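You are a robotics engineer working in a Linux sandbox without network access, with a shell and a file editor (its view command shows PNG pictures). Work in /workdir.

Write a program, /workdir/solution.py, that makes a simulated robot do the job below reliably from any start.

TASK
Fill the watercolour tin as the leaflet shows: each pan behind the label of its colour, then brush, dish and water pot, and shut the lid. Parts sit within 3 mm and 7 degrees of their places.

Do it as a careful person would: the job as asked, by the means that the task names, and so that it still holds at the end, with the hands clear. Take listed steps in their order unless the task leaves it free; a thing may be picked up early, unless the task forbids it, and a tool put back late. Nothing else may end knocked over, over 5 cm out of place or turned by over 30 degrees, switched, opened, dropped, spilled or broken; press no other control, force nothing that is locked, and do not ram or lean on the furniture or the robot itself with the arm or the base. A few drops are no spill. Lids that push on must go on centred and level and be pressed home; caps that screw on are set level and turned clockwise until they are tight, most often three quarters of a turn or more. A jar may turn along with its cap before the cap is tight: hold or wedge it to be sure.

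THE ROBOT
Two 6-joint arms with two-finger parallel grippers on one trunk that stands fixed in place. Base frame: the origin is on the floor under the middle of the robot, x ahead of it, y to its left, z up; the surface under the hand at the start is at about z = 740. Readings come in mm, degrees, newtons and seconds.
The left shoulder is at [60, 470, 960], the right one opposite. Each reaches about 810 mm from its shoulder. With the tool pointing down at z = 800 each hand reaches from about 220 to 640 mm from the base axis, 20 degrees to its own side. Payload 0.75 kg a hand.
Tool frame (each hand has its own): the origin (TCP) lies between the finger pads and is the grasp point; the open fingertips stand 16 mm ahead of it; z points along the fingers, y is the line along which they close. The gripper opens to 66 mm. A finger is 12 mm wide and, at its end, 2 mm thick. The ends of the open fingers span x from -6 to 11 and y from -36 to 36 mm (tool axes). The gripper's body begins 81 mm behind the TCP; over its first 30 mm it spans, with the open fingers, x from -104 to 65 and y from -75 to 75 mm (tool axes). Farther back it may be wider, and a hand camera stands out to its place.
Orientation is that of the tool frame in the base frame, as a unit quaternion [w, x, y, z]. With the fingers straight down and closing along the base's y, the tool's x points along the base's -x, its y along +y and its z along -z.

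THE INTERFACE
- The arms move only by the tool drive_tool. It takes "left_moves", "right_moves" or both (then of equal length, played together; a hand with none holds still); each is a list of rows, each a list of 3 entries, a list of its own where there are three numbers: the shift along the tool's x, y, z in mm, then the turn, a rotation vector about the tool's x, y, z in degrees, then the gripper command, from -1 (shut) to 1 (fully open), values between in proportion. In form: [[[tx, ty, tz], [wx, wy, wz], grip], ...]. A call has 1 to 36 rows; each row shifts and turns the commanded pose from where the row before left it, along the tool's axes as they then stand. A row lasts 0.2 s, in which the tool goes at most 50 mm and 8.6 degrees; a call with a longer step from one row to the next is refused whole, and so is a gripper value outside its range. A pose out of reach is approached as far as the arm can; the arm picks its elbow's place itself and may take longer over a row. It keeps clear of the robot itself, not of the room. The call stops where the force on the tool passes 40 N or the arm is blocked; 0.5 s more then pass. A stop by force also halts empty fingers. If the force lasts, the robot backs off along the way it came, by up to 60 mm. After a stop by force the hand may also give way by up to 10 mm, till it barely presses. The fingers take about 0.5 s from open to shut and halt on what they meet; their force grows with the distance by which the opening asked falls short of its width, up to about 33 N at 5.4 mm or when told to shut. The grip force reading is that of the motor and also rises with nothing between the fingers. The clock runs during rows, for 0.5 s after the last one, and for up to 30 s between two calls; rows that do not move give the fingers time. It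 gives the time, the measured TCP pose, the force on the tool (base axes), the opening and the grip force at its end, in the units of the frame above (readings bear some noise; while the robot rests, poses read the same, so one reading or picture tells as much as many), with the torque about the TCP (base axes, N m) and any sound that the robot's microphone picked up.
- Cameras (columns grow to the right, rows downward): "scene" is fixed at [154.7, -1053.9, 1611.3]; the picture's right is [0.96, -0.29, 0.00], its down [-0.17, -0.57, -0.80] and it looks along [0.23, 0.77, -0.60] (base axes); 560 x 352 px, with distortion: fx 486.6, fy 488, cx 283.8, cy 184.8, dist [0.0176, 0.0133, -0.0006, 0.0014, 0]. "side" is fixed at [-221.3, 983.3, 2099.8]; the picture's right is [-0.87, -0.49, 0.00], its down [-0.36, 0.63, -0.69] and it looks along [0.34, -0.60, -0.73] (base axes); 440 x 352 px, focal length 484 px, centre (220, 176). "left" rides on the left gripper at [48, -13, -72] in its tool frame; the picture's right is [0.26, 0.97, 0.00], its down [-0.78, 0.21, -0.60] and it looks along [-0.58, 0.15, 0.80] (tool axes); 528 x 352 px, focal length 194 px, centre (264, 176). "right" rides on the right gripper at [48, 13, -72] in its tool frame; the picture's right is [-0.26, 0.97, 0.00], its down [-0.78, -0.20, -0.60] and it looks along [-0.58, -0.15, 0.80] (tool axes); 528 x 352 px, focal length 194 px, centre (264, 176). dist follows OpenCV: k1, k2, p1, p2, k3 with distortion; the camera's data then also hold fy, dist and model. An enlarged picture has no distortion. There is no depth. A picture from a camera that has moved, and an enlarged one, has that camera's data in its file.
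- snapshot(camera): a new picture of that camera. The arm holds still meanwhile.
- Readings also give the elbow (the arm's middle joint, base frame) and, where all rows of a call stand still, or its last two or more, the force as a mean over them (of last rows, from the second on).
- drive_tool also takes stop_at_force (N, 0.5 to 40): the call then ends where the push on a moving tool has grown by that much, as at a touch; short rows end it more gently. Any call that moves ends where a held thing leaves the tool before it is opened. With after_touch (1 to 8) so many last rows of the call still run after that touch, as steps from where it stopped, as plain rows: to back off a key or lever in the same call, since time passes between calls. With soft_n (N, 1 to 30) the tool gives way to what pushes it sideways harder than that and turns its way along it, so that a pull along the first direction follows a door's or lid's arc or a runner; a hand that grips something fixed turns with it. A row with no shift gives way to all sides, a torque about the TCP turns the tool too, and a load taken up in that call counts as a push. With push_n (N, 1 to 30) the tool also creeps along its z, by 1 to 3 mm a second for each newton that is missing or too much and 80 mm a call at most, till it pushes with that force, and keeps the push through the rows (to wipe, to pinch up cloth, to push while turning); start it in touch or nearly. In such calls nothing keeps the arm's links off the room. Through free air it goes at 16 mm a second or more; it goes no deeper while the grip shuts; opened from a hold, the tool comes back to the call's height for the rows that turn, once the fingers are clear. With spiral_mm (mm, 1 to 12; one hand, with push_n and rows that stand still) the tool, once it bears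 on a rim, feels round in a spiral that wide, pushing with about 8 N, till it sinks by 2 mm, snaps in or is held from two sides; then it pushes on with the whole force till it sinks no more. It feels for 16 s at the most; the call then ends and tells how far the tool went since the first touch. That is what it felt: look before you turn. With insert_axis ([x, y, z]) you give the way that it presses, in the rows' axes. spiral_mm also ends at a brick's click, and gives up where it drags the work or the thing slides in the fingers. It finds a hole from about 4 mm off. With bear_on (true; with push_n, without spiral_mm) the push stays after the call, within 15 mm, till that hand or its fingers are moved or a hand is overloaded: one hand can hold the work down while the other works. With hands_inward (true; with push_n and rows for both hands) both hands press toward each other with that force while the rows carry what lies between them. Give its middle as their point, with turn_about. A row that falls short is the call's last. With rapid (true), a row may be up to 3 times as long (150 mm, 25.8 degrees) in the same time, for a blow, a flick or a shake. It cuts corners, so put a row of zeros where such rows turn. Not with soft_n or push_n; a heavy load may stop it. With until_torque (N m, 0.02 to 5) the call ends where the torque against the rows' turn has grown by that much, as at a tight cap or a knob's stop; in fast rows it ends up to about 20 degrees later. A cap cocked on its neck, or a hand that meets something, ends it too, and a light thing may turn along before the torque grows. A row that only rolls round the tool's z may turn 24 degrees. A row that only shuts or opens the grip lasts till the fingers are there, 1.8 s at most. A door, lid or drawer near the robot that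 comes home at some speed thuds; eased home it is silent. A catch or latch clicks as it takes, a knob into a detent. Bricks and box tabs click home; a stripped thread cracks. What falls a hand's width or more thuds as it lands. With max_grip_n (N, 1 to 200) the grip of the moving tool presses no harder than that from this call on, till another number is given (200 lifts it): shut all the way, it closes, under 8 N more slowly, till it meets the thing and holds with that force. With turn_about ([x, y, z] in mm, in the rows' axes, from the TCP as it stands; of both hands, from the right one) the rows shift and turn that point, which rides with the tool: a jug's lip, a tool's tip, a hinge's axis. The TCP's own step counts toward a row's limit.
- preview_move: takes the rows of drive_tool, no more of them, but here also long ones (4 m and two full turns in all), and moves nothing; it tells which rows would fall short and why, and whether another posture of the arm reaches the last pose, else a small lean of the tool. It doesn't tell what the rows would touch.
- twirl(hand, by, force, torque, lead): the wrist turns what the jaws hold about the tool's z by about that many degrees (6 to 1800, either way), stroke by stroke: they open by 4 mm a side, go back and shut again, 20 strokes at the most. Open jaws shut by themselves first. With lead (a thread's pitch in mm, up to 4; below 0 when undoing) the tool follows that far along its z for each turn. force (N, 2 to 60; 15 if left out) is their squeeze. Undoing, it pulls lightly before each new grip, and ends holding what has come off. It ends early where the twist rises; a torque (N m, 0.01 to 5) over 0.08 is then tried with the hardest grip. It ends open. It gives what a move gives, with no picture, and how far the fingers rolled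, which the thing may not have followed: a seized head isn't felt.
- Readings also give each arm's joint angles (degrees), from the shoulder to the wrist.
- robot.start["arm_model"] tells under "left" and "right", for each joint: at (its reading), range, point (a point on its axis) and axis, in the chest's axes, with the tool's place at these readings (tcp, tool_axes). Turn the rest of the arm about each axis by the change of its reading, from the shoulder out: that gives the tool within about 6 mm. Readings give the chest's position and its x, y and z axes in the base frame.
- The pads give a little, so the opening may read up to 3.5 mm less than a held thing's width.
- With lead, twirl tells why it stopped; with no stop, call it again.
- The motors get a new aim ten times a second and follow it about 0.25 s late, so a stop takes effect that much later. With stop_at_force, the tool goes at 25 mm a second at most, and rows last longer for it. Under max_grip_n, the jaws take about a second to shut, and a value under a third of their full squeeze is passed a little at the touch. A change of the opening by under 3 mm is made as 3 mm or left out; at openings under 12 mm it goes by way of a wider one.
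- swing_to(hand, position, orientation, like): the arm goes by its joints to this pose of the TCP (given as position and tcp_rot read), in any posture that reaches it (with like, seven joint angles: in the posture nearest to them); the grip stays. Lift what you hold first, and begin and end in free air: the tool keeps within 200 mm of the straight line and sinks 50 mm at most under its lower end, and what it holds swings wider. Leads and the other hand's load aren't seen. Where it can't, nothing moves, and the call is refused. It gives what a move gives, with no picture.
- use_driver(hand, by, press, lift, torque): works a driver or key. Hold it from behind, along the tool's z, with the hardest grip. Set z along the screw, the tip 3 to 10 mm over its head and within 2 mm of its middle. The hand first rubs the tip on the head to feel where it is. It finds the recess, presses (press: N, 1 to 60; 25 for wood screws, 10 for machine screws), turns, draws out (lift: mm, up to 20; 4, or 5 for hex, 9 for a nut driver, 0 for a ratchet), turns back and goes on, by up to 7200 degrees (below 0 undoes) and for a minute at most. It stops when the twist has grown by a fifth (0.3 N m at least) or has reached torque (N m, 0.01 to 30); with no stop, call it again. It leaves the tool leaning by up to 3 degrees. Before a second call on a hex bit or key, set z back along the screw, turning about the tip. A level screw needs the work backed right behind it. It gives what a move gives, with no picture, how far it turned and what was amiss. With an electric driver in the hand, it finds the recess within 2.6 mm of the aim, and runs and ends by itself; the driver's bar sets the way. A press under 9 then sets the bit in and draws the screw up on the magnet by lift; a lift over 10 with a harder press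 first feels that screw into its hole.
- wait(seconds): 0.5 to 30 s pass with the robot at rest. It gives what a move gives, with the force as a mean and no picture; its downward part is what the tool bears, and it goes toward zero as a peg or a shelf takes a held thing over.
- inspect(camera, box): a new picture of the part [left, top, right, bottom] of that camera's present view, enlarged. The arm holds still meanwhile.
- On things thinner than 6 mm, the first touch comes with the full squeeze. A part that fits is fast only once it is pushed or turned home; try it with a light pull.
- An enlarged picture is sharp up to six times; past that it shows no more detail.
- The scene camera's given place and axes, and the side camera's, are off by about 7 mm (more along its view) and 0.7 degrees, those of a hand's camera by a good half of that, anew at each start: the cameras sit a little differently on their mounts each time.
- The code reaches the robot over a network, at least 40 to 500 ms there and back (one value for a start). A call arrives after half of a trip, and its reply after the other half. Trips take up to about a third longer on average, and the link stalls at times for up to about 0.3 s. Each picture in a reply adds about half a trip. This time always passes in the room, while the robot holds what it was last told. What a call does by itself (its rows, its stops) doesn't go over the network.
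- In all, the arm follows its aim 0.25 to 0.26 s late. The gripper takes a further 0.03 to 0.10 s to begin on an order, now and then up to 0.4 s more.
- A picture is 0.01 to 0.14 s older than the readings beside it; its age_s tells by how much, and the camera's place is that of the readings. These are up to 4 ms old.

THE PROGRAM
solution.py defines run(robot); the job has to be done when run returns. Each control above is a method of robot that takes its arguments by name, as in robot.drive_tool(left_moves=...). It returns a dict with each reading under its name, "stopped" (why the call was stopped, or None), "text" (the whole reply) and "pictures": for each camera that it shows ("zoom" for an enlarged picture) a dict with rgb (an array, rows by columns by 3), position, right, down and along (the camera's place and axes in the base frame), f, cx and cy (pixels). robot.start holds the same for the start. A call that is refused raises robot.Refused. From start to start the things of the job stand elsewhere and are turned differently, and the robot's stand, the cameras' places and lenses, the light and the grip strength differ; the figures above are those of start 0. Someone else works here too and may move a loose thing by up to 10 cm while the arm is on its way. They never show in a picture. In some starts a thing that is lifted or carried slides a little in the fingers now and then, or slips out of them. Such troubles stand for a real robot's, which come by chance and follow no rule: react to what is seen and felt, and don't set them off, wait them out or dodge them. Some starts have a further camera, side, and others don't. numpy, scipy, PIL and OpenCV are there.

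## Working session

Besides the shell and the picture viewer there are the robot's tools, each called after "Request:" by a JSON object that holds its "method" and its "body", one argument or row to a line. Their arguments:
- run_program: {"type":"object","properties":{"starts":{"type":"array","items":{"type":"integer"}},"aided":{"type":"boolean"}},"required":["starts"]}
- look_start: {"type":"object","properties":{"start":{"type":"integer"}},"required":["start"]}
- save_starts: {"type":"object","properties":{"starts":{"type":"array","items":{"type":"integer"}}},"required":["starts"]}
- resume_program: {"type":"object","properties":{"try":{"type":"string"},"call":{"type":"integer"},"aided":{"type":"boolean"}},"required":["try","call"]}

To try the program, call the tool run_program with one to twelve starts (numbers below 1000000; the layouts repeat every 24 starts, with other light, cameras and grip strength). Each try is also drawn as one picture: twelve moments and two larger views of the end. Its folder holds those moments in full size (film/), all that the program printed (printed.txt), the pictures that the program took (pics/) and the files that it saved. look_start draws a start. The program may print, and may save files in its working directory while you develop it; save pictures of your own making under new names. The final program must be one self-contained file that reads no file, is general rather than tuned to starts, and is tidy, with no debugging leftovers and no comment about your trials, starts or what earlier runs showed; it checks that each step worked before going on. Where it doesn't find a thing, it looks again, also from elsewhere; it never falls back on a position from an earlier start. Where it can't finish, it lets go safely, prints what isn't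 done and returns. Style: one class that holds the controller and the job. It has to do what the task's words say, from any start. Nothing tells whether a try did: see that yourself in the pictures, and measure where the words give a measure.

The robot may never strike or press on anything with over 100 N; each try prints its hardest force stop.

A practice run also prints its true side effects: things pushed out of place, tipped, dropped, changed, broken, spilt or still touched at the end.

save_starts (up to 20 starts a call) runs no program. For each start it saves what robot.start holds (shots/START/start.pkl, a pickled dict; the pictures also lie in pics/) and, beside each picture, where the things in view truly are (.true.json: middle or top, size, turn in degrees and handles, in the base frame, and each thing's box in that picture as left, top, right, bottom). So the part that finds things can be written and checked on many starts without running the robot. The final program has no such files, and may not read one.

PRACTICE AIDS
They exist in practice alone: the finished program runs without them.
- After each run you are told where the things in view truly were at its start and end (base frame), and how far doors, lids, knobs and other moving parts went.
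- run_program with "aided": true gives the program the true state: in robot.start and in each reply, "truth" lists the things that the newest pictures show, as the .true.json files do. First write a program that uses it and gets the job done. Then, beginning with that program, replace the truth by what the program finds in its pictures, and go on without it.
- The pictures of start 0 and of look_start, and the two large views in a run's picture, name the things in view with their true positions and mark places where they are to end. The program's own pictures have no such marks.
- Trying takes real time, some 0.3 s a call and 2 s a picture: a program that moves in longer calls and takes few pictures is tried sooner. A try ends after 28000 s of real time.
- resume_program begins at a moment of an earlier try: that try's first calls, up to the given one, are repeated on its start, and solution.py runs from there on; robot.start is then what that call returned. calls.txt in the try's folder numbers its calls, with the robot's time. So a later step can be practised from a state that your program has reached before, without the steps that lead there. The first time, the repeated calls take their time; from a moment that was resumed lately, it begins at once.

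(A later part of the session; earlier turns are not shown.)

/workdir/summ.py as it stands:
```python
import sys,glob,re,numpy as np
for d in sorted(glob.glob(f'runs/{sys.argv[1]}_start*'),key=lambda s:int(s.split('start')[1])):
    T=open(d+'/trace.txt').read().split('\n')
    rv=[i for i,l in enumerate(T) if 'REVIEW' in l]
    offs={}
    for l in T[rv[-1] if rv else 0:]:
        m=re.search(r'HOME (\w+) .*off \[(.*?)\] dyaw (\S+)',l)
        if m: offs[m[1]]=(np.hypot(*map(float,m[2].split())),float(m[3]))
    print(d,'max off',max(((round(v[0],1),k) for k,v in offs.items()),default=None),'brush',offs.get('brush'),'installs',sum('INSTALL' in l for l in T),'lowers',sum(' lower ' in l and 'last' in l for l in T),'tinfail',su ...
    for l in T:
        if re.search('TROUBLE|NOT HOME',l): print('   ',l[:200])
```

Request:
{"method": "run_program", "body": {
  "starts": [196,204,205,206,207,208,209,210,211,216,217,218],
  "aided": true
}}

```text
start 196: the program ran to its end; ended at 1045 s after 644 calls; force stops 0; side effects: none; picture: runs/054_start196/film.png
truly, at the start (base frame, mm): watercolour tin middle [435.0, -159.0, 747.0], turned -88.0 degrees; teal refill pan middle [317.0, 168.0, 756.0], turned -55.0 degrees; red refill pan middle [312.0, 84.0, 756.0], turned -103.0 degrees; white refill pan middle [392.0, 152.0, 756.0], turned -103.0 degrees; yellow refill pan middle [373.0, 70.0, 756.0], turned -103.0 degrees; brown refill pan middle [452.0, 137.0, 756.0], turned -103.0 degrees; pink refill pan middle [433.0, 56.0, 756.0], turned -103.0 degrees; blue refill pan middle [527.0, 131.0, 756.0], turned -53.0 degrees; orange refill pan middle [493.0, 42.0, 756.0], turned -103.0 degrees; green refill pan middle [391.0, -366.0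, 756.0], turned -93.0 degrees; purple refill pan middle [386.0, -449.0, 756.0], turned -93.0 degrees; travel brush middle [574.0, -412.0, 760.0], turned -2.0 degrees; small blue dish middle [479.0, -370.0, 756.0], turned -93.0 degrees; little water pot middle [461.0, -438.0, 758.0], turned -100.0 degrees; brush board middle [481.0, -412.0, 749.0], turned -93.0 degrees; watercolour tin lid middle [581.0, -153.0, 802.0], turned to 135.0 degrees (shut 0.0, open 135.0)
truly, at the end (base frame, mm): watercolour tin middle [438.0, -158.0, 747.0], turned -87.0 degrees; teal refill pan middle [435.0, -107.0, 751.0], turned -87.0 degrees; red refill pan middle [393.0, -160.0, 751.0], turned -87.0 degrees; white refill pan middle [442.0, -260.0, 751.0], turned -87.0 degrees; yellow refill pan middle [387.0, -59.0, 751.0], turned -87.0 degrees; brown refill pan middle [440.0, -209.0, 751.0], turned 93.0 degrees; pink refill pan middle [394.0, -212.0, 751.0], turned -87.0 degrees; blue refill pan middle [432.0, -57.0, 751.0], turned -87.0 degrees; orange refill pan middle [389.0, -110.0, 751.0], turned -86.0 degrees; green refill pan middle [438.0, -159.0, 751.0], turned -87.0 degrees; purple refill pan middle [397.0, -262.0, 751.0], turned -87.0 degrees; travel brush middle [487.0, -97.0, 753.0], turned 4.0 degrees; small blue dish middle [493.0, -197.0, 751.0], turned 93.0 degrees; little water pot middle [496.0, -255.0, 753.0], turned -97.0 degrees; folded yellow t-shirt middle [431.0, 411.0, 792.0], turned -90.0 degrees; folded yellow t-shirt middle [437.0, 405.0, 771.0], turned -89.0 degrees
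truly, parts that move: watercolour tin lid turns from 0 (shut) to 135 (open) degrees: 135 at the start, -0 to 135 on the way, -0 at the end
brown: it is not where it was
brown: it is not properly in the fingers
brown: it is not where it was
red: the right arm was stopped: stopped in row 4 (right hand): the held thing left the tool; the commanded pose is now the measured one
Done.
real 709s cpu 116s

start 204: the program ran to its end; ended at 1023 s after 569 calls; force stops 0; side effects: none; picture: runs/054_start204/film.png
truly, at the start (base frame, mm): watercolour tin middle [460.0, 55.0, 747.0], turned -114.0 degrees; teal refill pan middle [395.0, 365.0, 756.0], turned -93.0 degrees; red refill pan middle [395.0, 288.0, 756.0], turned 33.0 degrees; white refill pan middle [457.0, 361.0, 756.0], turned -93.0 degrees; yellow refill pan middle [452.0, 277.0, 756.0], turned -93.0 degrees; brown refill pan middle [519.0, 358.0, 756.0], turned -93.0 degrees; pink refill pan middle [514.0, 274.0, 756.0], turned -93.0 degrees; blue refill pan middle [574.0, 336.0, 756.0], turned 122.0 degrees; orange refill pan middle [576.0, 270.0, 756.0], turned -93.0 degrees; green refill pan middle [454.0, -146.0, 756.0], turned -46.0 degrees; purple refill pan middle [424.0, -248.0, 756.0], turned -101.0 degrees; travel brush middle [616.0, -238.0, 760.0], turned -10.0 degrees; small blue dish middle [527.0, -183.0, 756.0], turned -101.0 degrees; little water pot middle [522.0, -250.0, 758.0], turned 64.0 degrees; pan board middle [486.0, 317.0, 744.0], turned -93.0 degrees; watercolour tin lid middle [594.0, -4.0, 802.0], turned to 135.0 degrees (shut 0.0, open 135.0)
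truly, at the end (base frame, mm): watercolour tin middle [491.0, 8.0, 747.0], turned -124.0 degrees; teal refill pan middle [518.0, 51.0, 751.0], turned -125.0 degrees; red refill pan middle [452.0, 34.0, 751.0], turned -124.0 degrees; white refill pan middle [433.0, -75.0, 751.0], turned -124.0 degrees; yellow refill pan middle [510.0, 118.0, 751.0], turned 56.0 degrees; brown refill pan middle [461.0, -33.0, 751.0], turned -124.0 degrees; pink refill pan middle [424.0, -8.0, 751.0], turned -124.0 degrees; blue refill pan middle [547.0, 93.0, 751.0], turned -125.0 degrees; orange refill pan middle [481.0, 76.0, 751.0], turned -124.0 degrees; green refill pan middle [490.0, 9.0, 751.0], turned 56.0 degrees; purple refill pan middle [396.0, -50.0, 751.0], turned -124.0 degrees; travel brush middle [568.0, 28.0, 753.0], turned 145.0 degrees; small blue dish middle [510.0, -56.0, 751.0], turned -125.0 degrees; little water pot middle [479.0, -103.0, 753.0], turned 0.0 degrees; folded yellow t-shirt middle [481.0, 611.0, 792.0], turned -90.0 degrees; folded yellow t-shirt middle [487.0, 605.0, 771.0], turned -89.0 degrees
truly, parts that move: watercolour tin lid turns from 0 (shut) to 135 (open) degrees: 135 at the start, -0 to 135 on the way, -0 at the end
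Done.
real 652s cpu 87s

start 205: the program ran to its end; ended at 1154 s after 735 calls; force stops 0; side effects: none; picture: runs/054_start205/film.png
truly, at the start (base frame, mm): watercolour tin middle [465.0, -99.0, 747.0], turned -113.0 degrees; teal refill pan middle [338.0, 205.0, 756.0], turned -91.0 degrees; red refill pan middle [336.0, 121.0, 756.0], turned -91.0 degrees; white refill pan middle [401.0, 220.0, 756.0], turned -153.0 degrees; yellow refill pan middle [388.0, 125.0, 756.0], turned -12.0 degrees; brown refill pan middle [461.0, 202.0, 756.0], turned -91.0 degrees; pink refill pan middle [459.0, 118.0, 756.0], turned -91.0 degrees; blue refill pan middle [523.0, 200.0, 756.0], turned -91.0 degrees; orange refill pan middle [521.0, 116.0, 756.0], turned -91.0 degrees; green refill pan middle [337.0, -319.0, 756.0], turned -94.0 degrees; purple refill pan middle [312.0, -408.0, 756.0], turned 161.0 degrees; travel brush middle [520.0, -368.0, 760.0], turned -3.0 degrees; small blue dish middle [408.0, -341.0, 756.0], turned 79.0 degrees; little water pot middle [419.0, -408.0, 758.0], turned -94.0 degrees; pan board middle [429.0, 161.0, 744.0], turned -91.0 degrees; brush board middle [427.0, -367.0, 749.0], turned -94.0 degrees
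truly, at the end (base frame, mm): watercolour tin middle [523.0, -108.0, 747.0], turned -114.0 degrees; teal refill pan middle [543.0, -61.0, 751.0], turned -114.0 degrees; red refill pan middle [481.0, -89.0, 751.0], turned -115.0 degrees; white refill pan middle [480.0, -200.0, 751.0], turned 66.0 degrees; yellow refill pan middle [523.0, 3.0, 751.0], turned -114.0 degrees; brown refill pan middle [501.0, -154.0, 751.0], turned -114.0 degrees; pink refill pan middle [461.0, -135.0, 751.0], turned -115.0 degrees; blue refill pan middle [564.0, -15.0, 751.0], turned -114.0 degrees; orange refill pan middle [502.0, -43.0, 751.0], turned -114.0 degrees; green refill pan middle [522.0, -108.0, 751.0], turned -114.0 degrees; purple refill pan middle [439.0, -181.0, 751.0], turned -114.0 degrees; travel brush middle [596.0, -74.0, 753.0], turned 143.0 degrees; small blue dish middle [554.0, -168.0, 751.0], turned -114.0 degrees; little water pot middle [531.0, -220.0, 753.0], turned -118.0 degrees; folded yellow t-shirt middle [431.0, 461.0, 792.0], turned -90.0 degrees; folded yellow t-shirt middle [437.0, 455.0, 771.0], turned -89.0 degrees
truly, parts that move: watercolour tin lid turns from 0 (shut) to 135 (open) degrees: 135 at the start, -0 to 135 on the way, -0 at the end
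yellow: the fingers did not get down beside it
yellow: the fingers did not get down beside it
Done.
real 790s cpu 131s

start 206: the program ran to its end; ended at 1016 s after 640 calls; force stops 0; side effects: none; picture: runs/054_start206/film.png
truly, at the start (base frame, mm): watercolour tin middle [480.0, -6.0, 747.0], turned -79.0 degrees; teal refill pan middle [360.0, 302.0, 756.0], turned -88.0 degrees; red refill pan middle [363.0, 218.0, 756.0], turned -88.0 degrees; white refill pan middle [422.0, 304.0, 756.0], turned -88.0 degrees; yellow refill pan middle [425.0, 220.0, 756.0], turned -88.0 degrees; brown refill pan middle [484.0, 306.0, 756.0], turned -88.0 degrees; pink refill pan middle [487.0, 222.0, 756.0], turned -88.0 degrees; blue refill pan middle [554.0, 321.0, 756.0], turned -34.0 degrees; orange refill pan middle [548.0, 224.0, 756.0], turned -88.0 degrees; green refill pan middle [367.0, -211.0, 756.0], turned -110.0 degrees; purple refill pan middle [355.0, -307.0, 756.0], turned -87.0 degrees; travel brush middle [539.0, -251.0, 760.0], turned 4.0 degrees; small blue dish middle [439.0, -219.0, 756.0], turned -87.0 degrees; little water pot middle [443.0, -303.0, 758.0], turned -87.0 degrees; pan board middle [454.0, 263.0, 744.0], turned -88.0 degrees; watercolour tin lid middle [623.0, 23.0, 802.0], turned to 135.0 degrees (shut 0.0, open 135.0)
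truly, at the end (base frame, mm): watercolour tin middle [507.0, 35.0, 747.0], turned -70.0 degrees; teal refill pan middle [489.0, 82.0, 751.0], turned -70.0 degrees; red refill pan middle [464.0, 19.0, 751.0], turned -70.0 degrees; white refill pan middle [540.0, -61.0, 751.0], turned -70.0 degrees; yellow refill pan middle [429.0, 115.0, 751.0], turned -70.0 degrees; brown refill pan middle [523.0, -14.0, 751.0], turned -70.0 degrees; pink refill pan middle [481.0, -29.0, 751.0], turned -70.0 degrees; blue refill pan middle [472.0, 130.0, 751.0], turned -70.0 degrees; orange refill pan middle [447.0, 67.0, 751.0], turned -70.0 degrees; green refill pan middle [506.0, 34.0, 751.0], turned -70.0 degrees; purple refill pan middle [498.0, -76.0, 751.0], turned -70.0 degrees; travel brush middle [536.0, 109.0, 753.0], turned 20.0 degrees; small blue dish middle [571.0, 14.0, 751.0], turned -70.0 degrees; little water pot middle [590.0, -40.0, 753.0], turned -98.0 degrees; folded yellow t-shirt middle [431.0, 561.0, 792.0], turned -90.0 degrees; folded yellow t-shirt middle [437.0, 555.0, 771.0], turned -89.0 degrees
truly, parts that move: watercolour tin lid turns from 0 (shut) to 135 (open) degrees: 135 at the start, -0 to 135 on the way, -0 at the end
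brown: it is not where it was
brown: it is not where it was
Done.
real 719s cpu 126s

start 207: the program ran to its end; ended at 948 s after 556 calls; force stops 0; side effects: none; picture: runs/054_start207/film.png
truly, at the start (base frame, mm): watercolour tin middle [403.0, 54.0, 747.0], turned -110.0 degrees; teal refill pan middle [310.0, 360.0, 756.0], turned 21.0 degrees; red refill pan middle [324.0, 276.0, 756.0], turned -93.0 degrees; white refill pan middle [390.0, 357.0, 756.0], turned -93.0 degrees; yellow refill pan middle [386.0, 274.0, 756.0], turned -93.0 degrees; brown refill pan middle [452.0, 355.0, 756.0], turned -93.0 degrees; pink refill pan middle [448.0, 271.0, 756.0], turned -93.0 degrees; blue refill pan middle [510.0, 338.0, 756.0], turned 171.0 degrees; orange refill pan middle [510.0, 268.0, 756.0], turned -93.0 degrees; green refill pan middle [313.0, -185.0, 756.0], turned -89.0 degrees; purple refill pan middle [324.0, -281.0, 756.0], turned 179.0 degrees; travel brush middle [499.0, -220.0, 760.0], turned 2.0 degrees; small blue dish middle [398.0, -204.0, 756.0], turned 145.0 degrees; little water pot middle [415.0, -280.0, 758.0], turned -91.0 degrees; pan board middle [419.0, 314.0, 744.0], turned -93.0 degrees; watercolour tin lid middle [540.0, 5.0, 802.0], turned to 135.0 degrees (shut 0.0, open 135.0)
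truly, at the end (base frame, mm): watercolour tin middle [403.0, 52.0, 747.0], turned -110.0 degrees; teal refill pan middle [419.0, 99.0, 751.0], turned -110.0 degrees; red refill pan middle [359.0, 67.0, 751.0], turned -110.0 degrees; white refill pan middle [366.0, -44.0, 751.0], turned -110.0 degrees; yellow refill pan middle [395.0, 163.0, 751.0], turned -110.0 degrees; brown refill pan middle [384.0, 4.0, 751.0], turned -110.0 degrees; pink refill pan middle [342.0, 20.0, 751.0], turned -110.0 degrees; blue refill pan middle [437.0, 147.0, 751.0], turned 70.0 degrees; orange refill pan middle [377.0, 115.0, 751.0], turned -110.0 degrees; green refill pan middle [402.0, 52.0, 751.0], turned -110.0 degrees; purple refill pan middle [324.0, -28.0, 751.0], turned -110.0 degrees; travel brush middle [473.0, 91.0, 753.0], turned 160.0 degrees; small blue dish middle [437.0, -6.0, 751.0], turned -110.0 degrees; little water pot middle [417.0, -59.0, 753.0], turned -140.0 degrees; teal letter peg middle [407.0, -567.0, 762.0], turned -90.0 degrees; folded yellow t-shirt middle [381.0, 611.0, 792.0], turned -90.0 degrees
truly, parts that move: watercolour tin lid turns from 0 (shut) to 135 (open) degrees: 135 at the start, -0 to 135 on the way, -0 at the end
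green: the right arm was stopped: stopped in row 10 (right hand): the held thing left the tool; the commanded pose is now the measured one
red: the left arm was stopped: stopped in row 5 (left hand): the held thing left the tool; the commanded pose is now the measured one
Done.
real 642s cpu 93s

start 208: the program ran to its end; ended at 1024 s after 628 calls; force stops 0; side effects: none; picture: runs/054_start208/film.png
truly, at the start (base frame, mm): watercolour tin middle [489.0, 6.0, 747.0], turned -74.0 degrees; teal refill pan middle [314.0, 312.0, 756.0], turned -81.0 degrees; red refill pan middle [313.0, 240.0, 756.0], turned -45.0 degrees; white refill pan middle [375.0, 322.0, 756.0], turned -81.0 degrees; yellow refill pan middle [388.0, 239.0, 756.0], turned -81.0 degrees; brown refill pan middle [436.0, 332.0, 756.0], turned -81.0 degrees; pink refill pan middle [450.0, 249.0, 756.0], turned -81.0 degrees; blue refill pan middle [511.0, 357.0, 756.0], turned 136.0 degrees; orange refill pan middle [525.0, 249.0, 756.0], turned 81.0 degrees; green refill pan middle [372.0, -219.0, 756.0], turned -91.0 degrees; purple refill pan middle [369.0, -291.0, 756.0], turned 121.0 degrees; travel brush middle [558.0, -260.0, 760.0], turned 0.0 degrees; small blue dish middle [460.0, -221.0, 756.0], turned -91.0 degrees; little water pot middle [458.0, -305.0, 758.0], turned -91.0 degrees; brush board middle [464.0, -263.0, 749.0], turned -91.0 degrees; pan board middle [412.0, 285.0, 744.0], turned -81.0 degrees
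truly, at the end (base frame, mm): watercolour tin middle [515.0, 52.0, 747.0], turned -66.0 degrees; teal refill pan middle [493.0, 97.0, 751.0], turned -66.0 degrees; red refill pan middle [473.0, 32.0, 751.0], turned -66.0 degrees; white refill pan middle [554.0, -43.0, 751.0], turned -66.0 degrees; yellow refill pan middle [432.0, 125.0, 751.0], turned -66.0 degrees; brown refill pan middle [534.0, 4.0, 751.0], turned -66.0 degrees; pink refill pan middle [493.0, -14.0, 751.0], turned -66.0 degrees; blue refill pan middle [473.0, 144.0, 751.0], turned 114.0 degrees; orange refill pan middle [452.0, 79.0, 751.0], turned 114.0 degrees; green refill pan middle [514.0, 50.0, 751.0], turned -66.0 degrees; purple refill pan middle [513.0, -61.0, 751.0], turned 114.0 degrees; travel brush middle [539.0, 125.0, 753.0], turned 24.0 degrees; small blue dish middle [580.0, 34.0, 751.0], turned -66.0 degrees; little water pot middle [602.0, -19.0, 753.0], turned -74.0 degrees; folded yellow t-shirt middle [431.0, 561.0, 792.0], turned -90.0 degrees; folded yellow t-shirt middle [437.0, 555.0, 771.0], turned -89.0 degrees
truly, parts that move: watercolour tin lid turns from 0 (shut) to 135 (open) degrees: 135 at the start, -0 to 135 on the way, -0 at the end
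pink: it is not where it was
Done.
real 690s cpu 105s

start 209: the program ran to its end; ended at 851 s after 550 calls; force stops 0; side effects: none; picture: runs/054_start209/film.png
truly, at the start (base frame, mm): watercolour tin middle [460.0, -65.0, 747.0], turned -83.0 degrees; teal refill pan middle [368.0, 291.0, 756.0], turned -100.0 degrees; red refill pan middle [382.0, 192.0, 756.0], turned -88.0 degrees; white refill pan middle [441.0, 279.0, 756.0], turned -88.0 degrees; yellow refill pan middle [444.0, 195.0, 756.0], turned -88.0 degrees; brown refill pan middle [494.0, 291.0, 756.0], turned -47.0 degrees; pink refill pan middle [506.0, 197.0, 756.0], turned -88.0 degrees; blue refill pan middle [565.0, 284.0, 756.0], turned -88.0 degrees; orange refill pan middle [568.0, 200.0, 756.0], turned -88.0 degrees; green refill pan middle [365.0, -279.0, 756.0], turned -93.0 degrees; purple refill pan middle [361.0, -363.0, 756.0], turned -93.0 degrees; travel brush middle [549.0, -326.0, 760.0], turned -2.0 degrees; small blue dish middle [453.0, -284.0, 756.0], turned -93.0 degrees; little water pot middle [449.0, -368.0, 758.0], turned -93.0 degrees; pan board middle [474.0, 238.0, 744.0], turned -88.0 degrees; brush board middle [456.0, -326.0, 749.0], turned -93.0 degrees
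truly, at the end (base frame, mm): watercolour tin middle [462.0, -66.0, 747.0], turned -83.0 degrees; teal refill pan middle [455.0, -16.0, 751.0], turned -83.0 degrees; red refill pan middle [417.0, -73.0, 751.0], turned -83.0 degrees; white refill pan middle [474.0, -167.0, 751.0], turned -83.0 degrees; yellow refill pan middle [404.0, 28.0, 751.0], turned -83.0 degrees; brown refill pan middle [468.0, -117.0, 751.0], turned -83.0 degrees; pink refill pan middle [423.0, -122.0, 751.0], turned -83.0 degrees; blue refill pan middle [448.0, 34.0, 751.0], turned -83.0 degrees; orange refill pan middle [410.0, -22.0, 751.0], turned -83.0 degrees; green refill pan middle [460.0, -67.0, 751.0], turned -83.0 degrees; purple refill pan middle [430.0, -173.0, 751.0], turned -83.0 degrees; travel brush middle [507.0, -1.0, 753.0], turned 7.0 degrees; small blue dish middle [519.0, -101.0, 751.0], turned -83.0 degrees; little water pot middle [527.0, -158.0, 753.0], turned -85.0 degrees; folded yellow t-shirt middle [431.0, 511.0, 792.0], turned -90.0 degrees; folded yellow t-shirt middle [437.0, 505.0, 771.0], turned -89.0 degrees
truly, parts that move: watercolour tin lid turns from 0 (shut) to 135 (open) degrees: 135 at the start, -0 to 135 on the way, -0 at the end
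Done.
real 605s cpu 87s

start 210: the program ran to its end; ended at 864 s after 578 calls; force stops 0; side effects: none; picture: runs/054_start210/film.png
truly, at the start (base frame, mm): watercolour tin middle [448.0, 57.0, 747.0], turned -91.0 degrees; teal refill pan middle [338.0, 350.0, 756.0], turned -82.0 degrees; red refill pan middle [349.0, 267.0, 756.0], turned -82.0 degrees; white refill pan middle [399.0, 358.0, 756.0], turned -82.0 degrees; yellow refill pan middle [410.0, 275.0, 756.0], turned -82.0 degrees; brown refill pan middle [461.0, 367.0, 756.0], turned -82.0 degrees; pink refill pan middle [472.0, 283.0, 756.0], turned -82.0 degrees; blue refill pan middle [515.0, 357.0, 756.0], turned -7.0 degrees; orange refill pan middle [533.0, 291.0, 756.0], turned -82.0 degrees; green refill pan middle [314.0, -160.0, 756.0], turned -94.0 degrees; purple refill pan middle [308.0, -244.0, 756.0], turned -94.0 degrees; travel brush middle [497.0, -211.0, 760.0], turned -3.0 degrees; small blue dish middle [420.0, -182.0, 756.0], turned 176.0 degrees; little water pot middle [395.0, -250.0, 758.0], turned -94.0 degrees; pan board middle [435.0, 321.0, 744.0], turned -82.0 degrees; watercolour tin lid middle [594.0, 55.0, 802.0], turned to 135.0 degrees (shut 0.0, open 135.0)
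truly, at the end (base frame, mm): watercolour tin middle [450.0, 56.0, 747.0], turned -91.0 degrees; teal refill pan middle [449.0, 106.0, 751.0], turned -91.0 degrees; red refill pan middle [403.0, 57.0, 751.0], turned -91.0 degrees; white refill pan middle [447.0, -45.0, 751.0], turned -91.0 degrees; yellow refill pan middle [405.0, 158.0, 751.0], turned -91.0 degrees; brown refill pan middle [448.0, 5.0, 751.0], turned -91.0 degrees; pink refill pan middle [403.0, 6.0, 751.0], turned -91.0 degrees; blue refill pan middle [450.0, 157.0, 751.0], turned -91.0 degrees; orange refill pan middle [404.0, 107.0, 751.0], turned -91.0 degrees; green refill pan middle [448.0, 56.0, 751.0], turned -91.0 degrees; purple refill pan middle [401.0, -45.0, 751.0], turned -91.0 degrees; travel brush middle [502.0, 116.0, 753.0], turned 179.0 degrees; small blue dish middle [501.0, 13.0, 751.0], turned -91.0 degrees; little water pot middle [501.0, -43.0, 753.0], turned -125.0 degrees; folded yellow t-shirt middle [381.0, 611.0, 792.0], turned -90.0 degrees; teal letter peg middle [407.0, -567.0, 762.0], turned -90.0 degrees
truly, parts that move: watercolour tin lid turns from 0 (shut) to 135 (open) degrees: 135 at the start, -0 to 135 on the way, -0 at the end
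pink: it is not where it was
Done.
real 640s cpu 96s

start 211: the program ran to its end; ended at 835 s after 565 calls; force stops 0; side effects: none; picture: runs/054_start211/film.png
truly, at the start (base frame, mm): watercolour tin middle [463.0, -5.0, 747.0], turned -85.0 degrees; teal refill pan middle [350.0, 336.0, 756.0], turned -98.0 degrees; red refill pan middle [340.0, 237.0, 756.0], turned -5.0 degrees; white refill pan middle [411.0, 327.0, 756.0], turned -98.0 degrees; yellow refill pan middle [399.0, 244.0, 756.0], turned -98.0 degrees; brown refill pan middle [473.0, 319.0, 756.0], turned -98.0 degrees; pink refill pan middle [461.0, 236.0, 756.0], turned -98.0 degrees; blue refill pan middle [534.0, 310.0, 756.0], turned -98.0 degrees; orange refill pan middle [522.0, 227.0, 756.0], turned -98.0 degrees; green refill pan middle [366.0, -222.0, 756.0], turned -97.0 degrees; purple refill pan middle [355.0, -306.0, 756.0], turned -97.0 degrees; travel brush middle [546.0, -283.0, 760.0], turned -6.0 degrees; small blue dish middle [465.0, -252.0, 756.0], turned -24.0 degrees; little water pot middle [443.0, -317.0, 758.0], turned -97.0 degrees; brush board middle [453.0, -276.0, 749.0], turned -97.0 degrees; pan board middle [436.0, 281.0, 744.0], turned -98.0 degrees
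truly, at the end (base frame, mm): watercolour tin middle [466.0, -4.0, 747.0], turned -84.0 degrees; teal refill pan middle [460.0, 46.0, 751.0], turned -84.0 degrees; red refill pan middle [420.0, -9.0, 751.0], turned -84.0 degrees; white refill pan middle [474.0, -105.0, 751.0], turned -84.0 degrees; yellow refill pan middle [410.0, 92.0, 751.0], turned -84.0 degrees; brown refill pan middle [470.0, -54.0, 751.0], turned -84.0 degrees; pink refill pan middle [425.0, -60.0, 751.0], turned -84.0 degrees; blue refill pan middle [455.0, 96.0, 751.0], turned -84.0 degrees; orange refill pan middle [415.0, 41.0, 751.0], turned -85.0 degrees; green refill pan middle [465.0, -4.0, 751.0], turned -84.0 degrees; purple refill pan middle [430.0, -109.0, 751.0], turned -85.0 degrees; travel brush middle [512.0, 61.0, 753.0], turned 6.0 degrees; small blue dish middle [522.0, -40.0, 751.0], turned -84.0 degrees; little water pot middle [528.0, -97.0, 753.0], turned -122.0 degrees; folded yellow t-shirt middle [431.0, 561.0, 792.0], turned -90.0 degrees; folded yellow t-shirt middle [437.0, 555.0, 771.0], turned -89.0 degrees
truly, parts that move: watercolour tin lid turns from 0 (shut) to 135 (open) degrees: 135 at the start, -0 to 135 on the way, -0 at the end
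brown: it is not where it was
Done.
real 633s cpu 104s

start 216: the program ran to its end; ended at 992 s after 620 calls; force stops 0; side effects: none; picture: runs/054_start216/film.png
truly, at the start (base frame, mm): watercolour tin middle [475.0, 2.0, 747.0], turned -72.0 degrees; teal refill pan middle [318.0, 314.0, 756.0], turned -94.0 degrees; red refill pan middle [312.0, 230.0, 756.0], turned -94.0 degrees; white refill pan middle [380.0, 310.0, 756.0], turned -94.0 degrees; yellow refill pan middle [374.0, 226.0, 756.0], turned -94.0 degrees; brown refill pan middle [441.0, 306.0, 756.0], turned -94.0 degrees; pink refill pan middle [436.0, 222.0, 756.0], turned -94.0 degrees; blue refill pan middle [521.0, 307.0, 756.0], turned -160.0 degrees; orange refill pan middle [498.0, 218.0, 756.0], turned -94.0 degrees; green refill pan middle [334.0, -222.0, 756.0], turned -96.0 degrees; purple refill pan middle [320.0, -294.0, 756.0], turned -7.0 degrees; travel brush middle [515.0, -279.0, 760.0], turned -5.0 degrees; small blue dish middle [421.0, -232.0, 756.0], turned -96.0 degrees; little water pot middle [413.0, -299.0, 758.0], turned 73.0 degrees; pan board middle [408.0, 266.0, 744.0], turned -94.0 degrees; brush board middle [422.0, -274.0, 749.0], turned -96.0 degrees
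truly, at the end (base frame, mm): watercolour tin middle [482.0, 3.0, 747.0], turned -71.0 degrees; teal refill pan middle [464.0, 50.0, 751.0], turned -71.0 degrees; red refill pan middle [438.0, -12.0, 751.0], turned -71.0 degrees; white refill pan middle [513.0, -94.0, 751.0], turned -71.0 degrees; yellow refill pan middle [405.0, 84.0, 751.0], turned -71.0 degrees; brown refill pan middle [496.0, -45.0, 751.0], turned -71.0 degrees; pink refill pan middle [454.0, -60.0, 751.0], turned -71.0 degrees; blue refill pan middle [447.0, 98.0, 751.0], turned 109.0 degrees; orange refill pan middle [421.0, 36.0, 751.0], turned -71.0 degrees; green refill pan middle [480.0, 2.0, 751.0], turned -71.0 degrees; purple refill pan middle [470.0, -108.0, 751.0], turned 109.0 degrees; travel brush middle [512.0, 77.0, 753.0], turned 19.0 degrees; small blue dish middle [545.0, -20.0, 751.0], turned -71.0 degrees; little water pot middle [563.0, -74.0, 753.0], turned 63.0 degrees; folded yellow t-shirt middle [431.0, 561.0, 792.0], turned -90.0 degrees; folded yellow t-shirt middle [437.0, 555.0, 771.0], turned -89.0 degrees
truly, parts that move: watercolour tin lid turns from 0 (shut) to 135 (open) degrees: 135 at the start, -0 to 135 on the way, -0 at the end
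brush: it is not where it was
brush: it is not where it was
Done.
real 678s cpu 102s

start 217: the program ran to its end; ended at 799 s after 538 calls; force stops 0; side effects: none; picture: runs/054_start217/film.png
truly, at the start (base frame, mm): watercolour tin middle [413.0, -17.0, 747.0], turned -86.0 degrees; teal refill pan middle [290.0, 318.0, 756.0], turned -88.0 degrees; red refill pan middle [282.0, 216.0, 756.0], turned -62.0 degrees; white refill pan middle [352.0, 320.0, 756.0], turned -88.0 degrees; yellow refill pan middle [355.0, 236.0, 756.0], turned -88.0 degrees; brown refill pan middle [414.0, 322.0, 756.0], turned -88.0 degrees; pink refill pan middle [417.0, 238.0, 756.0], turned -88.0 degrees; blue refill pan middle [476.0, 324.0, 756.0], turned -88.0 degrees; orange refill pan middle [479.0, 240.0, 756.0], turned -88.0 degrees; green refill pan middle [305.0, -217.0, 756.0], turned -92.0 degrees; purple refill pan middle [304.0, -314.0, 756.0], turned 69.0 degrees; travel brush middle [490.0, -260.0, 760.0], turned -1.0 degrees; small blue dish middle [393.0, -220.0, 756.0], turned -92.0 degrees; little water pot middle [397.0, -318.0, 758.0], turned 117.0 degrees; pan board middle [385.0, 279.0, 744.0], turned -88.0 degrees; brush board middle [397.0, -262.0, 749.0], turned -92.0 degrees
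truly, at the end (base frame, mm): watercolour tin middle [417.0, -17.0, 747.0], turned -85.0 degrees; teal refill pan middle [412.0, 33.0, 751.0], turned -85.0 degrees; red refill pan middle [371.0, -21.0, 751.0], turned -85.0 degrees; white refill pan middle [424.0, -118.0, 751.0], turned -86.0 degrees; yellow refill pan middle [362.0, 80.0, 751.0], turned -85.0 degrees; brown refill pan middle [420.0, -67.0, 751.0], turned -86.0 degrees; pink refill pan middle [375.0, -71.0, 751.0], turned -85.0 degrees; blue refill pan middle [408.0, 84.0, 751.0], turned -85.0 degrees; orange refill pan middle [367.0, 29.0, 751.0], turned -85.0 degrees; green refill pan middle [416.0, -17.0, 751.0], turned -85.0 degrees; purple refill pan middle [379.0, -122.0, 751.0], turned 95.0 degrees; travel brush middle [464.0, 47.0, 753.0], turned 5.0 degrees; small blue dish middle [473.0, -54.0, 751.0], turned -85.0 degrees; little water pot middle [477.0, -111.0, 753.0], turned 92.0 degrees; folded yellow t-shirt middle [381.0, 561.0, 792.0], turned -90.0 degrees; folded yellow t-shirt middle [387.0, 555.0, 771.0], turned -89.0 degrees
truly, parts that move: watercolour tin lid turns from 0 (shut) to 135 (open) degrees: 135 at the start, -0 to 135 on the way, -0 at the end
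Done.
real 589s cpu 87s

start 218: the program ran to its end; ended at 811 s after 552 calls; force stops 0; side effects: none; picture: runs/054_start218/film.png
truly, at the start (base frame, mm): watercolour tin middle [435.0, 37.0, 747.0], turned -86.0 degrees; teal refill pan middle [351.0, 364.0, 756.0], turned -89.0 degrees; red refill pan middle [352.0, 280.0, 756.0], turned -89.0 degrees; white refill pan middle [413.0, 365.0, 756.0], turned -89.0 degrees; yellow refill pan middle [414.0, 281.0, 756.0], turned -89.0 degrees; brown refill pan middle [475.0, 366.0, 756.0], turned -89.0 degrees; pink refill pan middle [476.0, 282.0, 756.0], turned -89.0 degrees; blue refill pan middle [537.0, 367.0, 756.0], turned -89.0 degrees; orange refill pan middle [538.0, 283.0, 756.0], turned -89.0 degrees; green refill pan middle [308.0, -180.0, 756.0], turned 43.0 degrees; purple refill pan middle [328.0, -274.0, 756.0], turned -70.0 degrees; travel brush middle [497.0, -202.0, 760.0], turned 11.0 degrees; small blue dish middle [409.0, -167.0, 756.0], turned -86.0 degrees; little water pot middle [409.0, -265.0, 758.0], turned -80.0 degrees; brush board middle [407.0, -223.0, 749.0], turned -80.0 degrees; watercolour tin lid middle [580.0, 46.0, 802.0], turned to 135.0 degrees (shut 0.0, open 135.0)
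truly, at the end (base frame, mm): watercolour tin middle [437.0, 36.0, 747.0], turned -86.0 degrees; teal refill pan middle [432.0, 87.0, 751.0], turned -86.0 degrees; red refill pan middle [391.0, 32.0, 751.0], turned -86.0 degrees; white refill pan middle [443.0, -65.0, 751.0], turned -86.0 degrees; yellow refill pan middle [384.0, 133.0, 751.0], turned -86.0 degrees; brown refill pan middle [439.0, -15.0, 751.0], turned -86.0 degrees; pink refill pan middle [395.0, -18.0, 751.0], turned -86.0 degrees; blue refill pan middle [429.0, 137.0, 751.0], turned -86.0 degrees; orange refill pan middle [387.0, 84.0, 751.0], turned 94.0 degrees; green refill pan middle [436.0, 35.0, 751.0], turned 94.0 degrees; purple refill pan middle [398.0, -68.0, 751.0], turned -86.0 degrees; travel brush middle [485.0, 98.0, 753.0], turned 4.0 degrees; small blue dish middle [492.0, -2.0, 751.0], turned -86.0 degrees; little water pot middle [496.0, -59.0, 753.0], turned -104.0 degrees; folded yellow t-shirt middle [431.0, 611.0, 792.0], turned -90.0 degrees; folded yellow t-shirt middle [437.0, 605.0, 771.0], turned -89.0 degrees
truly, parts that move: watercolour tin lid turns from 0 (shut) to 135 (open) degrees: 135 at the start, -0 to 135 on the way, -0 at the end
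Done.
real 607s cpu 88s
```

```bash
cd /workdir; python summ.py 054 | cut -c1-170; grep -n -A42 "INSTALL brown" runs/054_start196/trace.txt | head -60 | cut -c1-210
```

```text
runs/054_start196 max off (np.float64(2.0), 'green') brush (np.float64(1.7262676501632068), 1.0) installs 23 lowers 34 tinfail 0
    [189 v60 323s] TROUBLE it is not where it was 40.0
    [205 v64 353s] TROUBLE it is not properly in the fingers 0.0
    [214 v67 372s]  NOT HOME brown False TRUE [308.0, -115.0, 747.0] tilt 0 off [-103.4 -120.6] dyaw 4.0 tin [433.0, -161.0] -87.0
    [220 v70 390s] TROUBLE it is not where it was 35.1
    [228 v73 402s]  NOT HOME brown False TRUE [308.0, -115.0, 747.0] tilt 0 off [-103.4 -120.6] dyaw 4.0 tin [433.0, -161.0] -87.0
    [403 v120 675s] TROUBLE the right arm was stopped: stopped in row 4 (right hand): the held thing left the tool; the commanded pose is now the measured one 0.0
    [523 v153 849s]  NOT HOME brush [ 2.2 -0.4  1. ] [-0.  -0.5 -0.3] TRUE [484.0, -99.0, 753.0] tilt 90 off [ 2.7 -0.7] dyaw 0.0 tin [436.0, -159.0] -87.0
    [525 v154 852s]  NOT HOME brush [ 2.3 -0.3  0.9] [-0.  -0.5 -0.3] TRUE [484.0, -99.0, 753.0] tilt 90 off [ 2.7 -0.7] dyaw 0.0 tin [436.0, -159.0] -87.0
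runs/054_start204 max off (np.float64(1.6), 'orange') brush (np.float64(0.9219544457292886), 0.0) installs 17 lowers 30 tinfail 1
runs/054_start205 max off (np.float64(1.7), 'yellow') brush (np.float64(1.3038404810405297), 0.0) installs 29 lowers 42 tinfail 1
    [330 v104 526s] TROUBLE the fingers did not get down beside it 58.8
    [342 v107 553s] TROUBLE the fingers did not get down beside it 58.8
    [354 v110 577s] TROUBLE the fingers did not get down beside it 58.8
    [366 v113 602s] TROUBLE the fingers did not get down beside it 59.0
    [378 v116 627s] TROUBLE the fingers did not get down beside it 58.8
    [611 v183 953s]  NOT HOME brush [3.4 0.2 0.1] [ 0.  -0.3 -0.3] TRUE [593.0, -78.0, 753.0] tilt 90 off [ 4.2 -0.1] dyaw 0.0 tin [523.0, -108.0] -114.0
    [613 v184 955s]  NOT HOME brush [3.4 0.2 0.1] [ 0.  -0.3 -0.3] TRUE [593.0, -78.0, 753.0] tilt 90 off [ 4.2 -0.1] dyaw 0.0 tin [523.0, -108.0] -114.0
runs/054_start206 max off (np.float64(1.9), 'white') brush (np.float64(0.447213595499958), 0.0) installs 24 lowers 32 tinfail 0
    [173 v54 280s] TROUBLE it is not where it was 39.9
    [179 v56 292s] TROUBLE it is not where it was 34.6
    [185 v58 306s] TROUBLE it is not where it was 34.6
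    [193 v60 331s] TROUBLE it is not where it was 34.6
    [200 v62 351s] TROUBLE it is not where it was 34.6
runs/054_start207 max off (np.float64(1.6), 'blue') brush (np.float64(0.7810249675906654), 0.0) installs 17 lowers 31 tinfail 0
    [109 v36 211s] TROUBLE the right arm was stopped: stopped in row 10 (right hand): the held thing left the tool; the commanded pose is now the measured one 0.0
    [119 v39 233s]  NOT HOME green False TRUE [354.0, 0.0, 757.0] tilt 0 off [ 66.9 -27.1] dyaw 25.0 tin [404.0, 53.0] -110.0
    [272 v82 460s] TROUBLE the left arm was stopped: stopped in row 5 (left hand): the held thing left the tool; the commanded pose is now the measured one 0.0
runs/054_start208 max off (np.float64(1.9), 'purple') brush (np.float64(0.6708203932499369), 1.0) installs 21 lowers 33 tinfail 1
    [334 v100 535s] TROUBLE it is not where it was 39.9
runs/054_start209 max off (np.float64(2.1), 'purple') brush (np.float64(1.3601470508735445), 0.0) installs 17 lowers 30 tinfail 0
    [417 v123 628s]  NOT HOME brush [2.4 0.4 0.4] [ 0.  -0.2 -0.5] TRUE [506.0, -3.0, 753.0] tilt 90 off [ 2.9 -0.5] dyaw 0.0 tin [462.0, -66.0] -83.0
    [419 v124 630s]  NOT HOME brush [2.3 0.4 0.3] [ 0.  -0.2 -0.5] TRUE [506.0, -3.0, 753.0] tilt 90 off [ 2.9 -0.5] dyaw 0.0 tin [462.0, -66.0] -83.0
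runs/054_start210 max off (np.float64(1.4), 'pot') brush (np.float64(1.2041594578792296), 0.0) installs 19 lowers 31 tinfail 1
    [315 v94 457s] TROUBLE it is not where it was 39.7
runs/054_start211 max off (np.float64(1.8), 'blue') brush (np.float64(0.3605551275463989), 0.0) installs 17 lowers 30 tinfail 0
    [141 v45 238s] TROUBLE it is not where it was 39.8
runs/054_start216 max off (np.float64(1.1), 'blue') brush (np.float64(0.7071067811865475), 0.0) installs 21 lowers 33 tinfail 1
    [443 v130 689s] TROUBLE it is not where it was 23.7
    [450 v132 707s] TROUBLE it is not where it was 19.1
runs/054_start217 max off (np.float64(1.4), 'teal') brush (np.float64(0.7211102550927978), 0.0) installs 16 lowers 29 tinfail 0
runs/054_start218 max off (np.float64(1.1), 'pink') brush (np.float64(0.7810249675906654), 0.0) installs 17 lowers 30 tinfail 0
121:[167 v53 278s] INSTALL brown
122-[167 v53 278s]  plan 0 240 None None 0.3s
123-[167 v53 278s]  plan 61 40.5 ('left', 0, 0) 40.00000000000001 0.4s
124-[170 v54 289s]   part confirm 127 0.99 0.4 [0.4 0.4 2. ] [-0. -0. -1.] z763.0
125-[171 v54 292s]   ease take z770.5 [0.3 0.1 0.1] [-4.8, 3.9, 0.3] 
126-[172 v55 292s]   part confirm 126 0.98 0.4 [-0.2 -0.1  0.4] [-0.   0.   0.1] z763.4
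127-[173 v55 295s]   ease take z755.9 [0.4 0.2 0.6] [-1.5, 1.8, -0.2] 
128-[174 v55 296s]   lower 0.6 last 0 
129-[177 v56 299s]   part see_hold 78 0.61 0.35 [-0.1 -0.   0.1] [ 0.  0. -0.] z791.5
130-[177 v56 299s]   part see_hold 76 0.59 0.35 [-0.1 -0.   0. ] [ 0.  0. -0.] z791.5
131-[177 v56 299s]   part see_hold 110 0.86 0.35 [ 0.1 -0.2  0.6] [ 0.  -0.1  0. ] z792.1
132-[177 v56 299s]   part see_hold 110 0.86 0.4 [ 0.1 -0.2  0.6] [ 0.  -0.1  0. ] z792.1
133-[179 v57 303s]   part see_hold 83 0.65 0.26 [ 0. -0.  0.] [0. 0. 0.] z797.0
134-[179 v57 303s]   part see_hold 85 0.66 0.26 [ 0. -0.  0.] [0. 0. 0.] z797.0
135-[179 v57 303s]   part see_hold 97 0.76 0.26 [-0.1 -0.1 -0.1] [0.  0.7 0. ] z796.9
136-[179 v57 303s]   part see_hold 84 0.66 0.4 [-0.6 -0.  -2.7] [ 0.  -0.9  0. ] z794.3
137-[180 v58 303s]   tin see_both OK 370 0.9 0.29 [-0.2  2.4 -0.3] [-0.1  0.7  0. ] z750.3 tilt0.3
138-[182 v58 308s]   ease set_down z744.2 [ 0.6 -0.7  3. ] [4.0, -5.9, -0.4] 
139-[185 v58 314s]   LETGO calls 3 rose 34.0 at [-170.2 -118.    -3.4] tilt 1
140-[186 v59 314s]   part confirm 128 1.0 0.4 [-0.3 -0.2 -0.7] [-0. -0. -0.] z753.3
141:[186 v59 314s] INSTALL brown
142-[186 v59 314s]  plan 0 2.2 ('right', 0, 180) 40.0 0.0s
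143-[189 v60 323s]   part confirm 27 0.21 0.12 [ -0.6 -24.    3.2] [-0.   0.   0.2] z756.5
144-[189 v60 323s]   part confirm 40 0.31 0.13 [ -0.1 -24.9   0.5] [-0.   0.   0.1] z754.5
145-[189 v60 323s]   part confirm 40 0.31 0.13 [ -0.1 -24.    3.1] [-1.3  0.   0.1] z756.4
146-[189 v60 323s] TROUBLE it is not where it was 40.0
147:[191 v60 326s] INSTALL brown
148-[193 v61 328s] scan brown:378,-60,93/10 white:391,145,78/2 yellow:373,64,78/11 orange:499,35,78/15 red:312,78,78/10 pink:433,50,78/6 purple:391,-454,87/7 brush:581,-416,-93/6 dish:485,-374,87/3 pot:468,-444
149-[193 v61 328s]  plan 0 34.3 ('right', 0, 180) 35.0 0.1s
150-[195 v62 336s]   part confirm 77 0.6 0.3 [-7.6 -4.8  8.4] [-0.  -0.  -0.7] z769.4
151-[195 v62 336s]   part confirm 59 0.46 0.21 [-4.8 -5.5  0.5] [-0.  -0.  -0.7] z754.5
152-[195 v62 336s]   part confirm 56 0.44 0.29 [-7.3 -5.8  6.1] [ 1.1 -4.2 -0.5] z767.1
153-[195 v62 336s]   part confirm 72 0.56 0.25 [-9.4 -5.4  2.8] [-4.2 -8.  -3.6] z766.6
154-[195 v62 336s]   part confirm 69 0.54 0.26 [-6.  -5.7  9.6] [-0.   3.8  0.3] z768.3
155-[195 v62 336s]   part confirm 58 0.45 0.3 [-7.1 -6.5  1.1] [ 5.3  0.1 -0.8] z764.1
156-[195 v62 336s]   part confirm 65 0.51 0.27 [-7.4 -3.1  8.5] [-12.1  -3.9   0.4] z768.1
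157-[196 v62 340s]   ease take z776.9 [-0.5 -0.9  0.1] [2.4, 3.2, -0.9] 
158-[197 v63 340s]   part confirm 77 0.6 0.28 [-2.8 -0.4 -0.1] [-0. -0. -0.] z769.4
159-[197 v63 340s]   part confirm 89 0.7 0.21 [ 0.3 -0.7  2. ] [-0. -0. -0.] z756.0
160-[197 v63 340s]   part confirm 75 0.59 0.29 [-4.1 -0.4 -1.3] [-0.2  5.2  0. ] z768.1
161-[197 v63 340s]   part confirm 80 0.62 0.29 [-4.2 -0.4 -1.5] [ -0.5 -11.4  -0.3] z769.3
162-[197 v63 340s]   part confirm 80 0.62 0.29 [-4.3 -1.4 -2. ] [-1.3 21.1 -0.2] z766.2
163-[197 v63 340s]   part confirm 78 0.61 0.28 [-4.2  0.1 -2. ] [ 5.7  7.1 -0.8] z767.5
164-[197 v63 340s]   part confirm 53 0.41 0.25 [-5.7 -1.2 -1.1] [-7.5 -1.5  1. ] z768.0
165-[198 v63 344s]   ease take z763.5 [0.7 0.8 0.7] [-1.5, -3.7, -1.0] 
166-[199 v64 344s]   part confirm 93 0.73 0.21 [-0.  -0.2 -0.3] [-0.  0.  0.] z755.7
167-[199 v64 344s]   part confirm 91 0.71 0.21 [ 0.2 -0.3  1.2] [ 0. -0.  0.] z755.2
168-[199 v64 344s]   part confirm 60 0.47 0.28 [-1.2 -1.2  6.5] [-0.4 -5.5 -0.1] z762.5
169-[199 v64 344s]   part confirm 73 0.57 0.28 [-6.6 -0.3  7. ] [ -0.8 -10.3  -0.2] z764.6
170-[199 v64 344s]   part confirm 68 0.53 0.29 [-0.3 -0.9  5.7] [-4.5 24.2 -1. ] z761.3
171-[199 v64 344s]   part confirm 63 0.49 0.28 [-2.4 -3.3  7. ] [10.8  5.  -0.6] z763.6
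172-[199 v64 344s]   part confirm 58 0.45 0.28 [-1.4  0.3  5.2] [-18.1   1.7  -0.4] z761.0
173-[200 v64 348s]   ease take z748.2 [-0.9  0.1  2.2] [-4.8, -7.2, 0.8] 
174-[204 v64 352s]   lower 1.8 last 0 (0.5 0.6 2.0|2) (0.6 0.6 3.7|8) (0.8 0.6 5.5|10)
175-[205 v64 353s] TROUBLE it is not properly in the fingers 0.0
176:[208 v64 362s] INSTALL brown
177-[210 v65 365s]   tin see_slot OK 478 0.95 0.33 [ 2.3 -5.2 -0. ] [ 0.  -0.7  1. ] z750.1 tilt0.5
178-[210 v65 365s]   seat brown 72 0.56 margin -0.088 False
179-[212 v66 368s]   tin see_slot OK 437 0.96 0.34 [ 0.3 -0.3  0.2] [-0.  0.  0.] z750.3 tilt0.5
180-[212 v66 368s]   seat brown 74 0.58 margin -0.093 False
```

```bash
cd /workdir; grep -n -A45 "INSTALL yellow" runs/054_start205/trace.txt | head -52 | cut -c1-230
```

```text
224:[285 v90 453s] INSTALL yellow
225-[285 v90 453s]  plan 0 94.0 ('left', 30, -90) 59.00000000000001 1.0s
226-[285 v90 453s]  plan 73 52.7 ('left', 8, 0) 40.000000000000014 0.3s
227-[288 v91 462s]   part confirm 128 1.0 0.4 [ 0.6 -4.   1.4] [-0. -0.  0.] z762.4
228-[289 v91 466s]   ease take z770.6 [-0.4  0.8  0.3] [-3.1, 4.8, 0.0] 
229-[290 v92 466s]   part confirm 126 0.98 0.4 [-0.5  0.2  0.1] [-0.  -0.  -0.1] z762.5
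230-[291 v92 468s]   ease take z755.7 [ 0.1 -0.6 -0.1] [-0.9, 1.3, -0.4] 
231-[292 v92 469s]   lower -0.1 last 0 
232-[295 v93 472s]   part see_hold 67 0.66 0.26 [ 0. -0. -0.] [ 0. -0. -0.] z790.9
233-[295 v93 472s]   part see_hold 68 0.67 0.26 [ 0.1 -0.  -0. ] [ 0. -0. -0.] z790.9
234-[295 v93 472s]   part see_hold 83 0.81 0.27 [ 0.4 -0.1  0.5] [ 0.  -0.6 -0.1] z791.4
235-[295 v93 472s]   part see_hold 66 0.63 0.33 [-0.  -0.  -1.3] [ 0.  -2.6 -0. ] z789.6
236-[297 v94 476s]   part see_hold 87 0.86 0.23 [-0. -0.  0.] [ 0.  0. -0.] z799.4
237-[298 v95 476s]   tin see_both OK 146 0.85 0.22 [0.8 1.3 0.7] [ 0.3 -0.2 -0.4] z750.4 tilt0.2
238-[300 v95 482s]   ease set_down z744.1 [ 0.7 -1.3  4.8] [-8.6, 8.7, 1.2] 
239-[303 v95 487s]   LETGO calls 3 rose 33.9 at [-17.2 -72.3  -1.6] tilt 9
240-[304 v96 487s]   part confirm 128 1.0 0.4 [-1.  -1.4  0.2] [ 0.   0.  -0.6] z754.2
241:[304 v96 487s] INSTALL yellow
242-[304 v96 487s]  plan 0 94.8 ('left', 30, 90) 59.00000000000001 0.8s
243-[304 v96 487s]  plan 71 93.5 ('left', 8, 0) 40.000000000000014 1.3s
244-[306 v97 490s]   part confirm 128 1.0 0.4 [-0.1  0.2 -0.1] [ 0.   0.  -0.2] z754.1
245-[307 v97 493s]   ease take z762.3 [-0.9  0.6 -1.8] [-5.6, 5.7, 0.0] 
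246-[308 v98 493s]   part confirm 128 1.0 0.38 [ 0.  -0.3  0.1] [0. 0. 0.] z754.2
247-[309 v98 496s]   ease take z747.4 [ 0.  -0.9  0.4] [1.6, -1.4, -0.7] 
248-[310 v98 497s]   lower 0.4 last 0 
249-[313 v99 500s]   part see_hold 86 0.85 0.26 [ 0.1 -0.  -0. ] [ 0.   0.1 -0. ] z780.0
250-[315 v100 502s]   part see_hold 78 0.77 0.22 [ 0. -0.  0.] [ 0.  0. -0.] z803.5
251-[315 v100 502s]   part see_hold 78 0.77 0.22 [ 0. -0.  0.] [ 0.  0. -0.] z803.6
252-[315 v100 502s]   part see_hold 82 0.79 0.23 [ 0.1 -0.1  0.1] [ 0.1  0.  -0. ] z803.7
253-[315 v100 502s]   part see_hold 68 0.64 0.34 [-1.2 -0.  -1.8] [ 0.  2. -0.] z801.7
254-[316 v101 502s]   tin see_both OK 148 0.86 0.21 [ 0.3  0.  -0.1] [-0.  0. -0.] z750.4 tilt0.1
255-[318 v101 507s]   ease set_down z745.1 [ 1.  -0.7  3.3] [2.1, -1.5, -0.1] 
256-[321 v101 512s]   LETGO calls 3 rose 35.2 at [-18.1 -70.1  -3.2] tilt 8
257-[322 v102 512s]   part confirm 128 1.0 0.4 [-0.7 -0.4  0.1] [0. 0. 0.] z754.1
258:[322 v102 512s] INSTALL yellow
259-[322 v102 512s]  plan 0 94.7 ('left', 30, 90) 59.00000000000001 0.4s
260-[322 v102 512s]  plan 71 94.7 ('left', 30, 90) 59.00000000000001 0.8s
261-[324 v103 518s]   part confirm 128 1.0 0.4 [ 1.8  0.6 -1.1] [ 0.1 -0.   0.1] z753.0
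262-[325 v103 521s]   ease take z763.0 [-1.6 -0.6  0.4] [-5.2, 6.9, -0.7] 
263-[326 v104 521s]   part confirm 122 0.95 0.39 [-0.3 -0.1  0.2] [ 0.  -0.  -0.1] z753.2
264-[327 v104 523s]   ease take z748.2 [ 1.4 -1.8  4.2] [-0.8, 0.4, 2.0] 
265-[330 v104 526s]   lower 4.1 last 0 (1.3 -1.4 2.4|7) (1.3 -1.5 4.9|8)
266-[330 v104 526s] TROUBLE the fingers did not get down beside it 58.8
267:[332 v104 529s] INSTALL yellow
268-[334 v105 534s] scan yellow:465,47,96/5 orange:523,114,87/9 red:336,119,90/7 pink:460,116,90/6 purple:312,-407,159/8 brush:521,-368,-93/7 dish:409,-340,78/5 pot:420,-408,0/5
269-[334 v105 534s]  plan 0 97.8 ('left', 30, 90) 59.00000000000001 0.6s
270-[334 v105 534s]  plan 71 95.6 ('left', 30, 90) 59.00000000000001 0.3s
271-[336 v106 544s]   part confirm 126 0.98 0.4 [-0.   0.3 -7.9] [ 0.1 -0.  -0.2] z753.1
272-[337 v106 547s]   ease take z763.1 [-0.3  1.1 -1.7] [-3.3, 4.9, -1.2] 
273-[338 v107 547s]   part confirm 121 0.95 0.39 [-0.2 -0.6  0.2] [ 0.1 -0.  -0. ] z753.3
274-[339 v107 550s]   ease take z748.3 [ 1.2 -1.3  4.3] [-4.8, 6.8, 1.0] 
275-[342 v107 553s]   lower 3.9 last 0 (1.1 -1.5 2.4|5) (1.1 -1.5 4.7|9)
```

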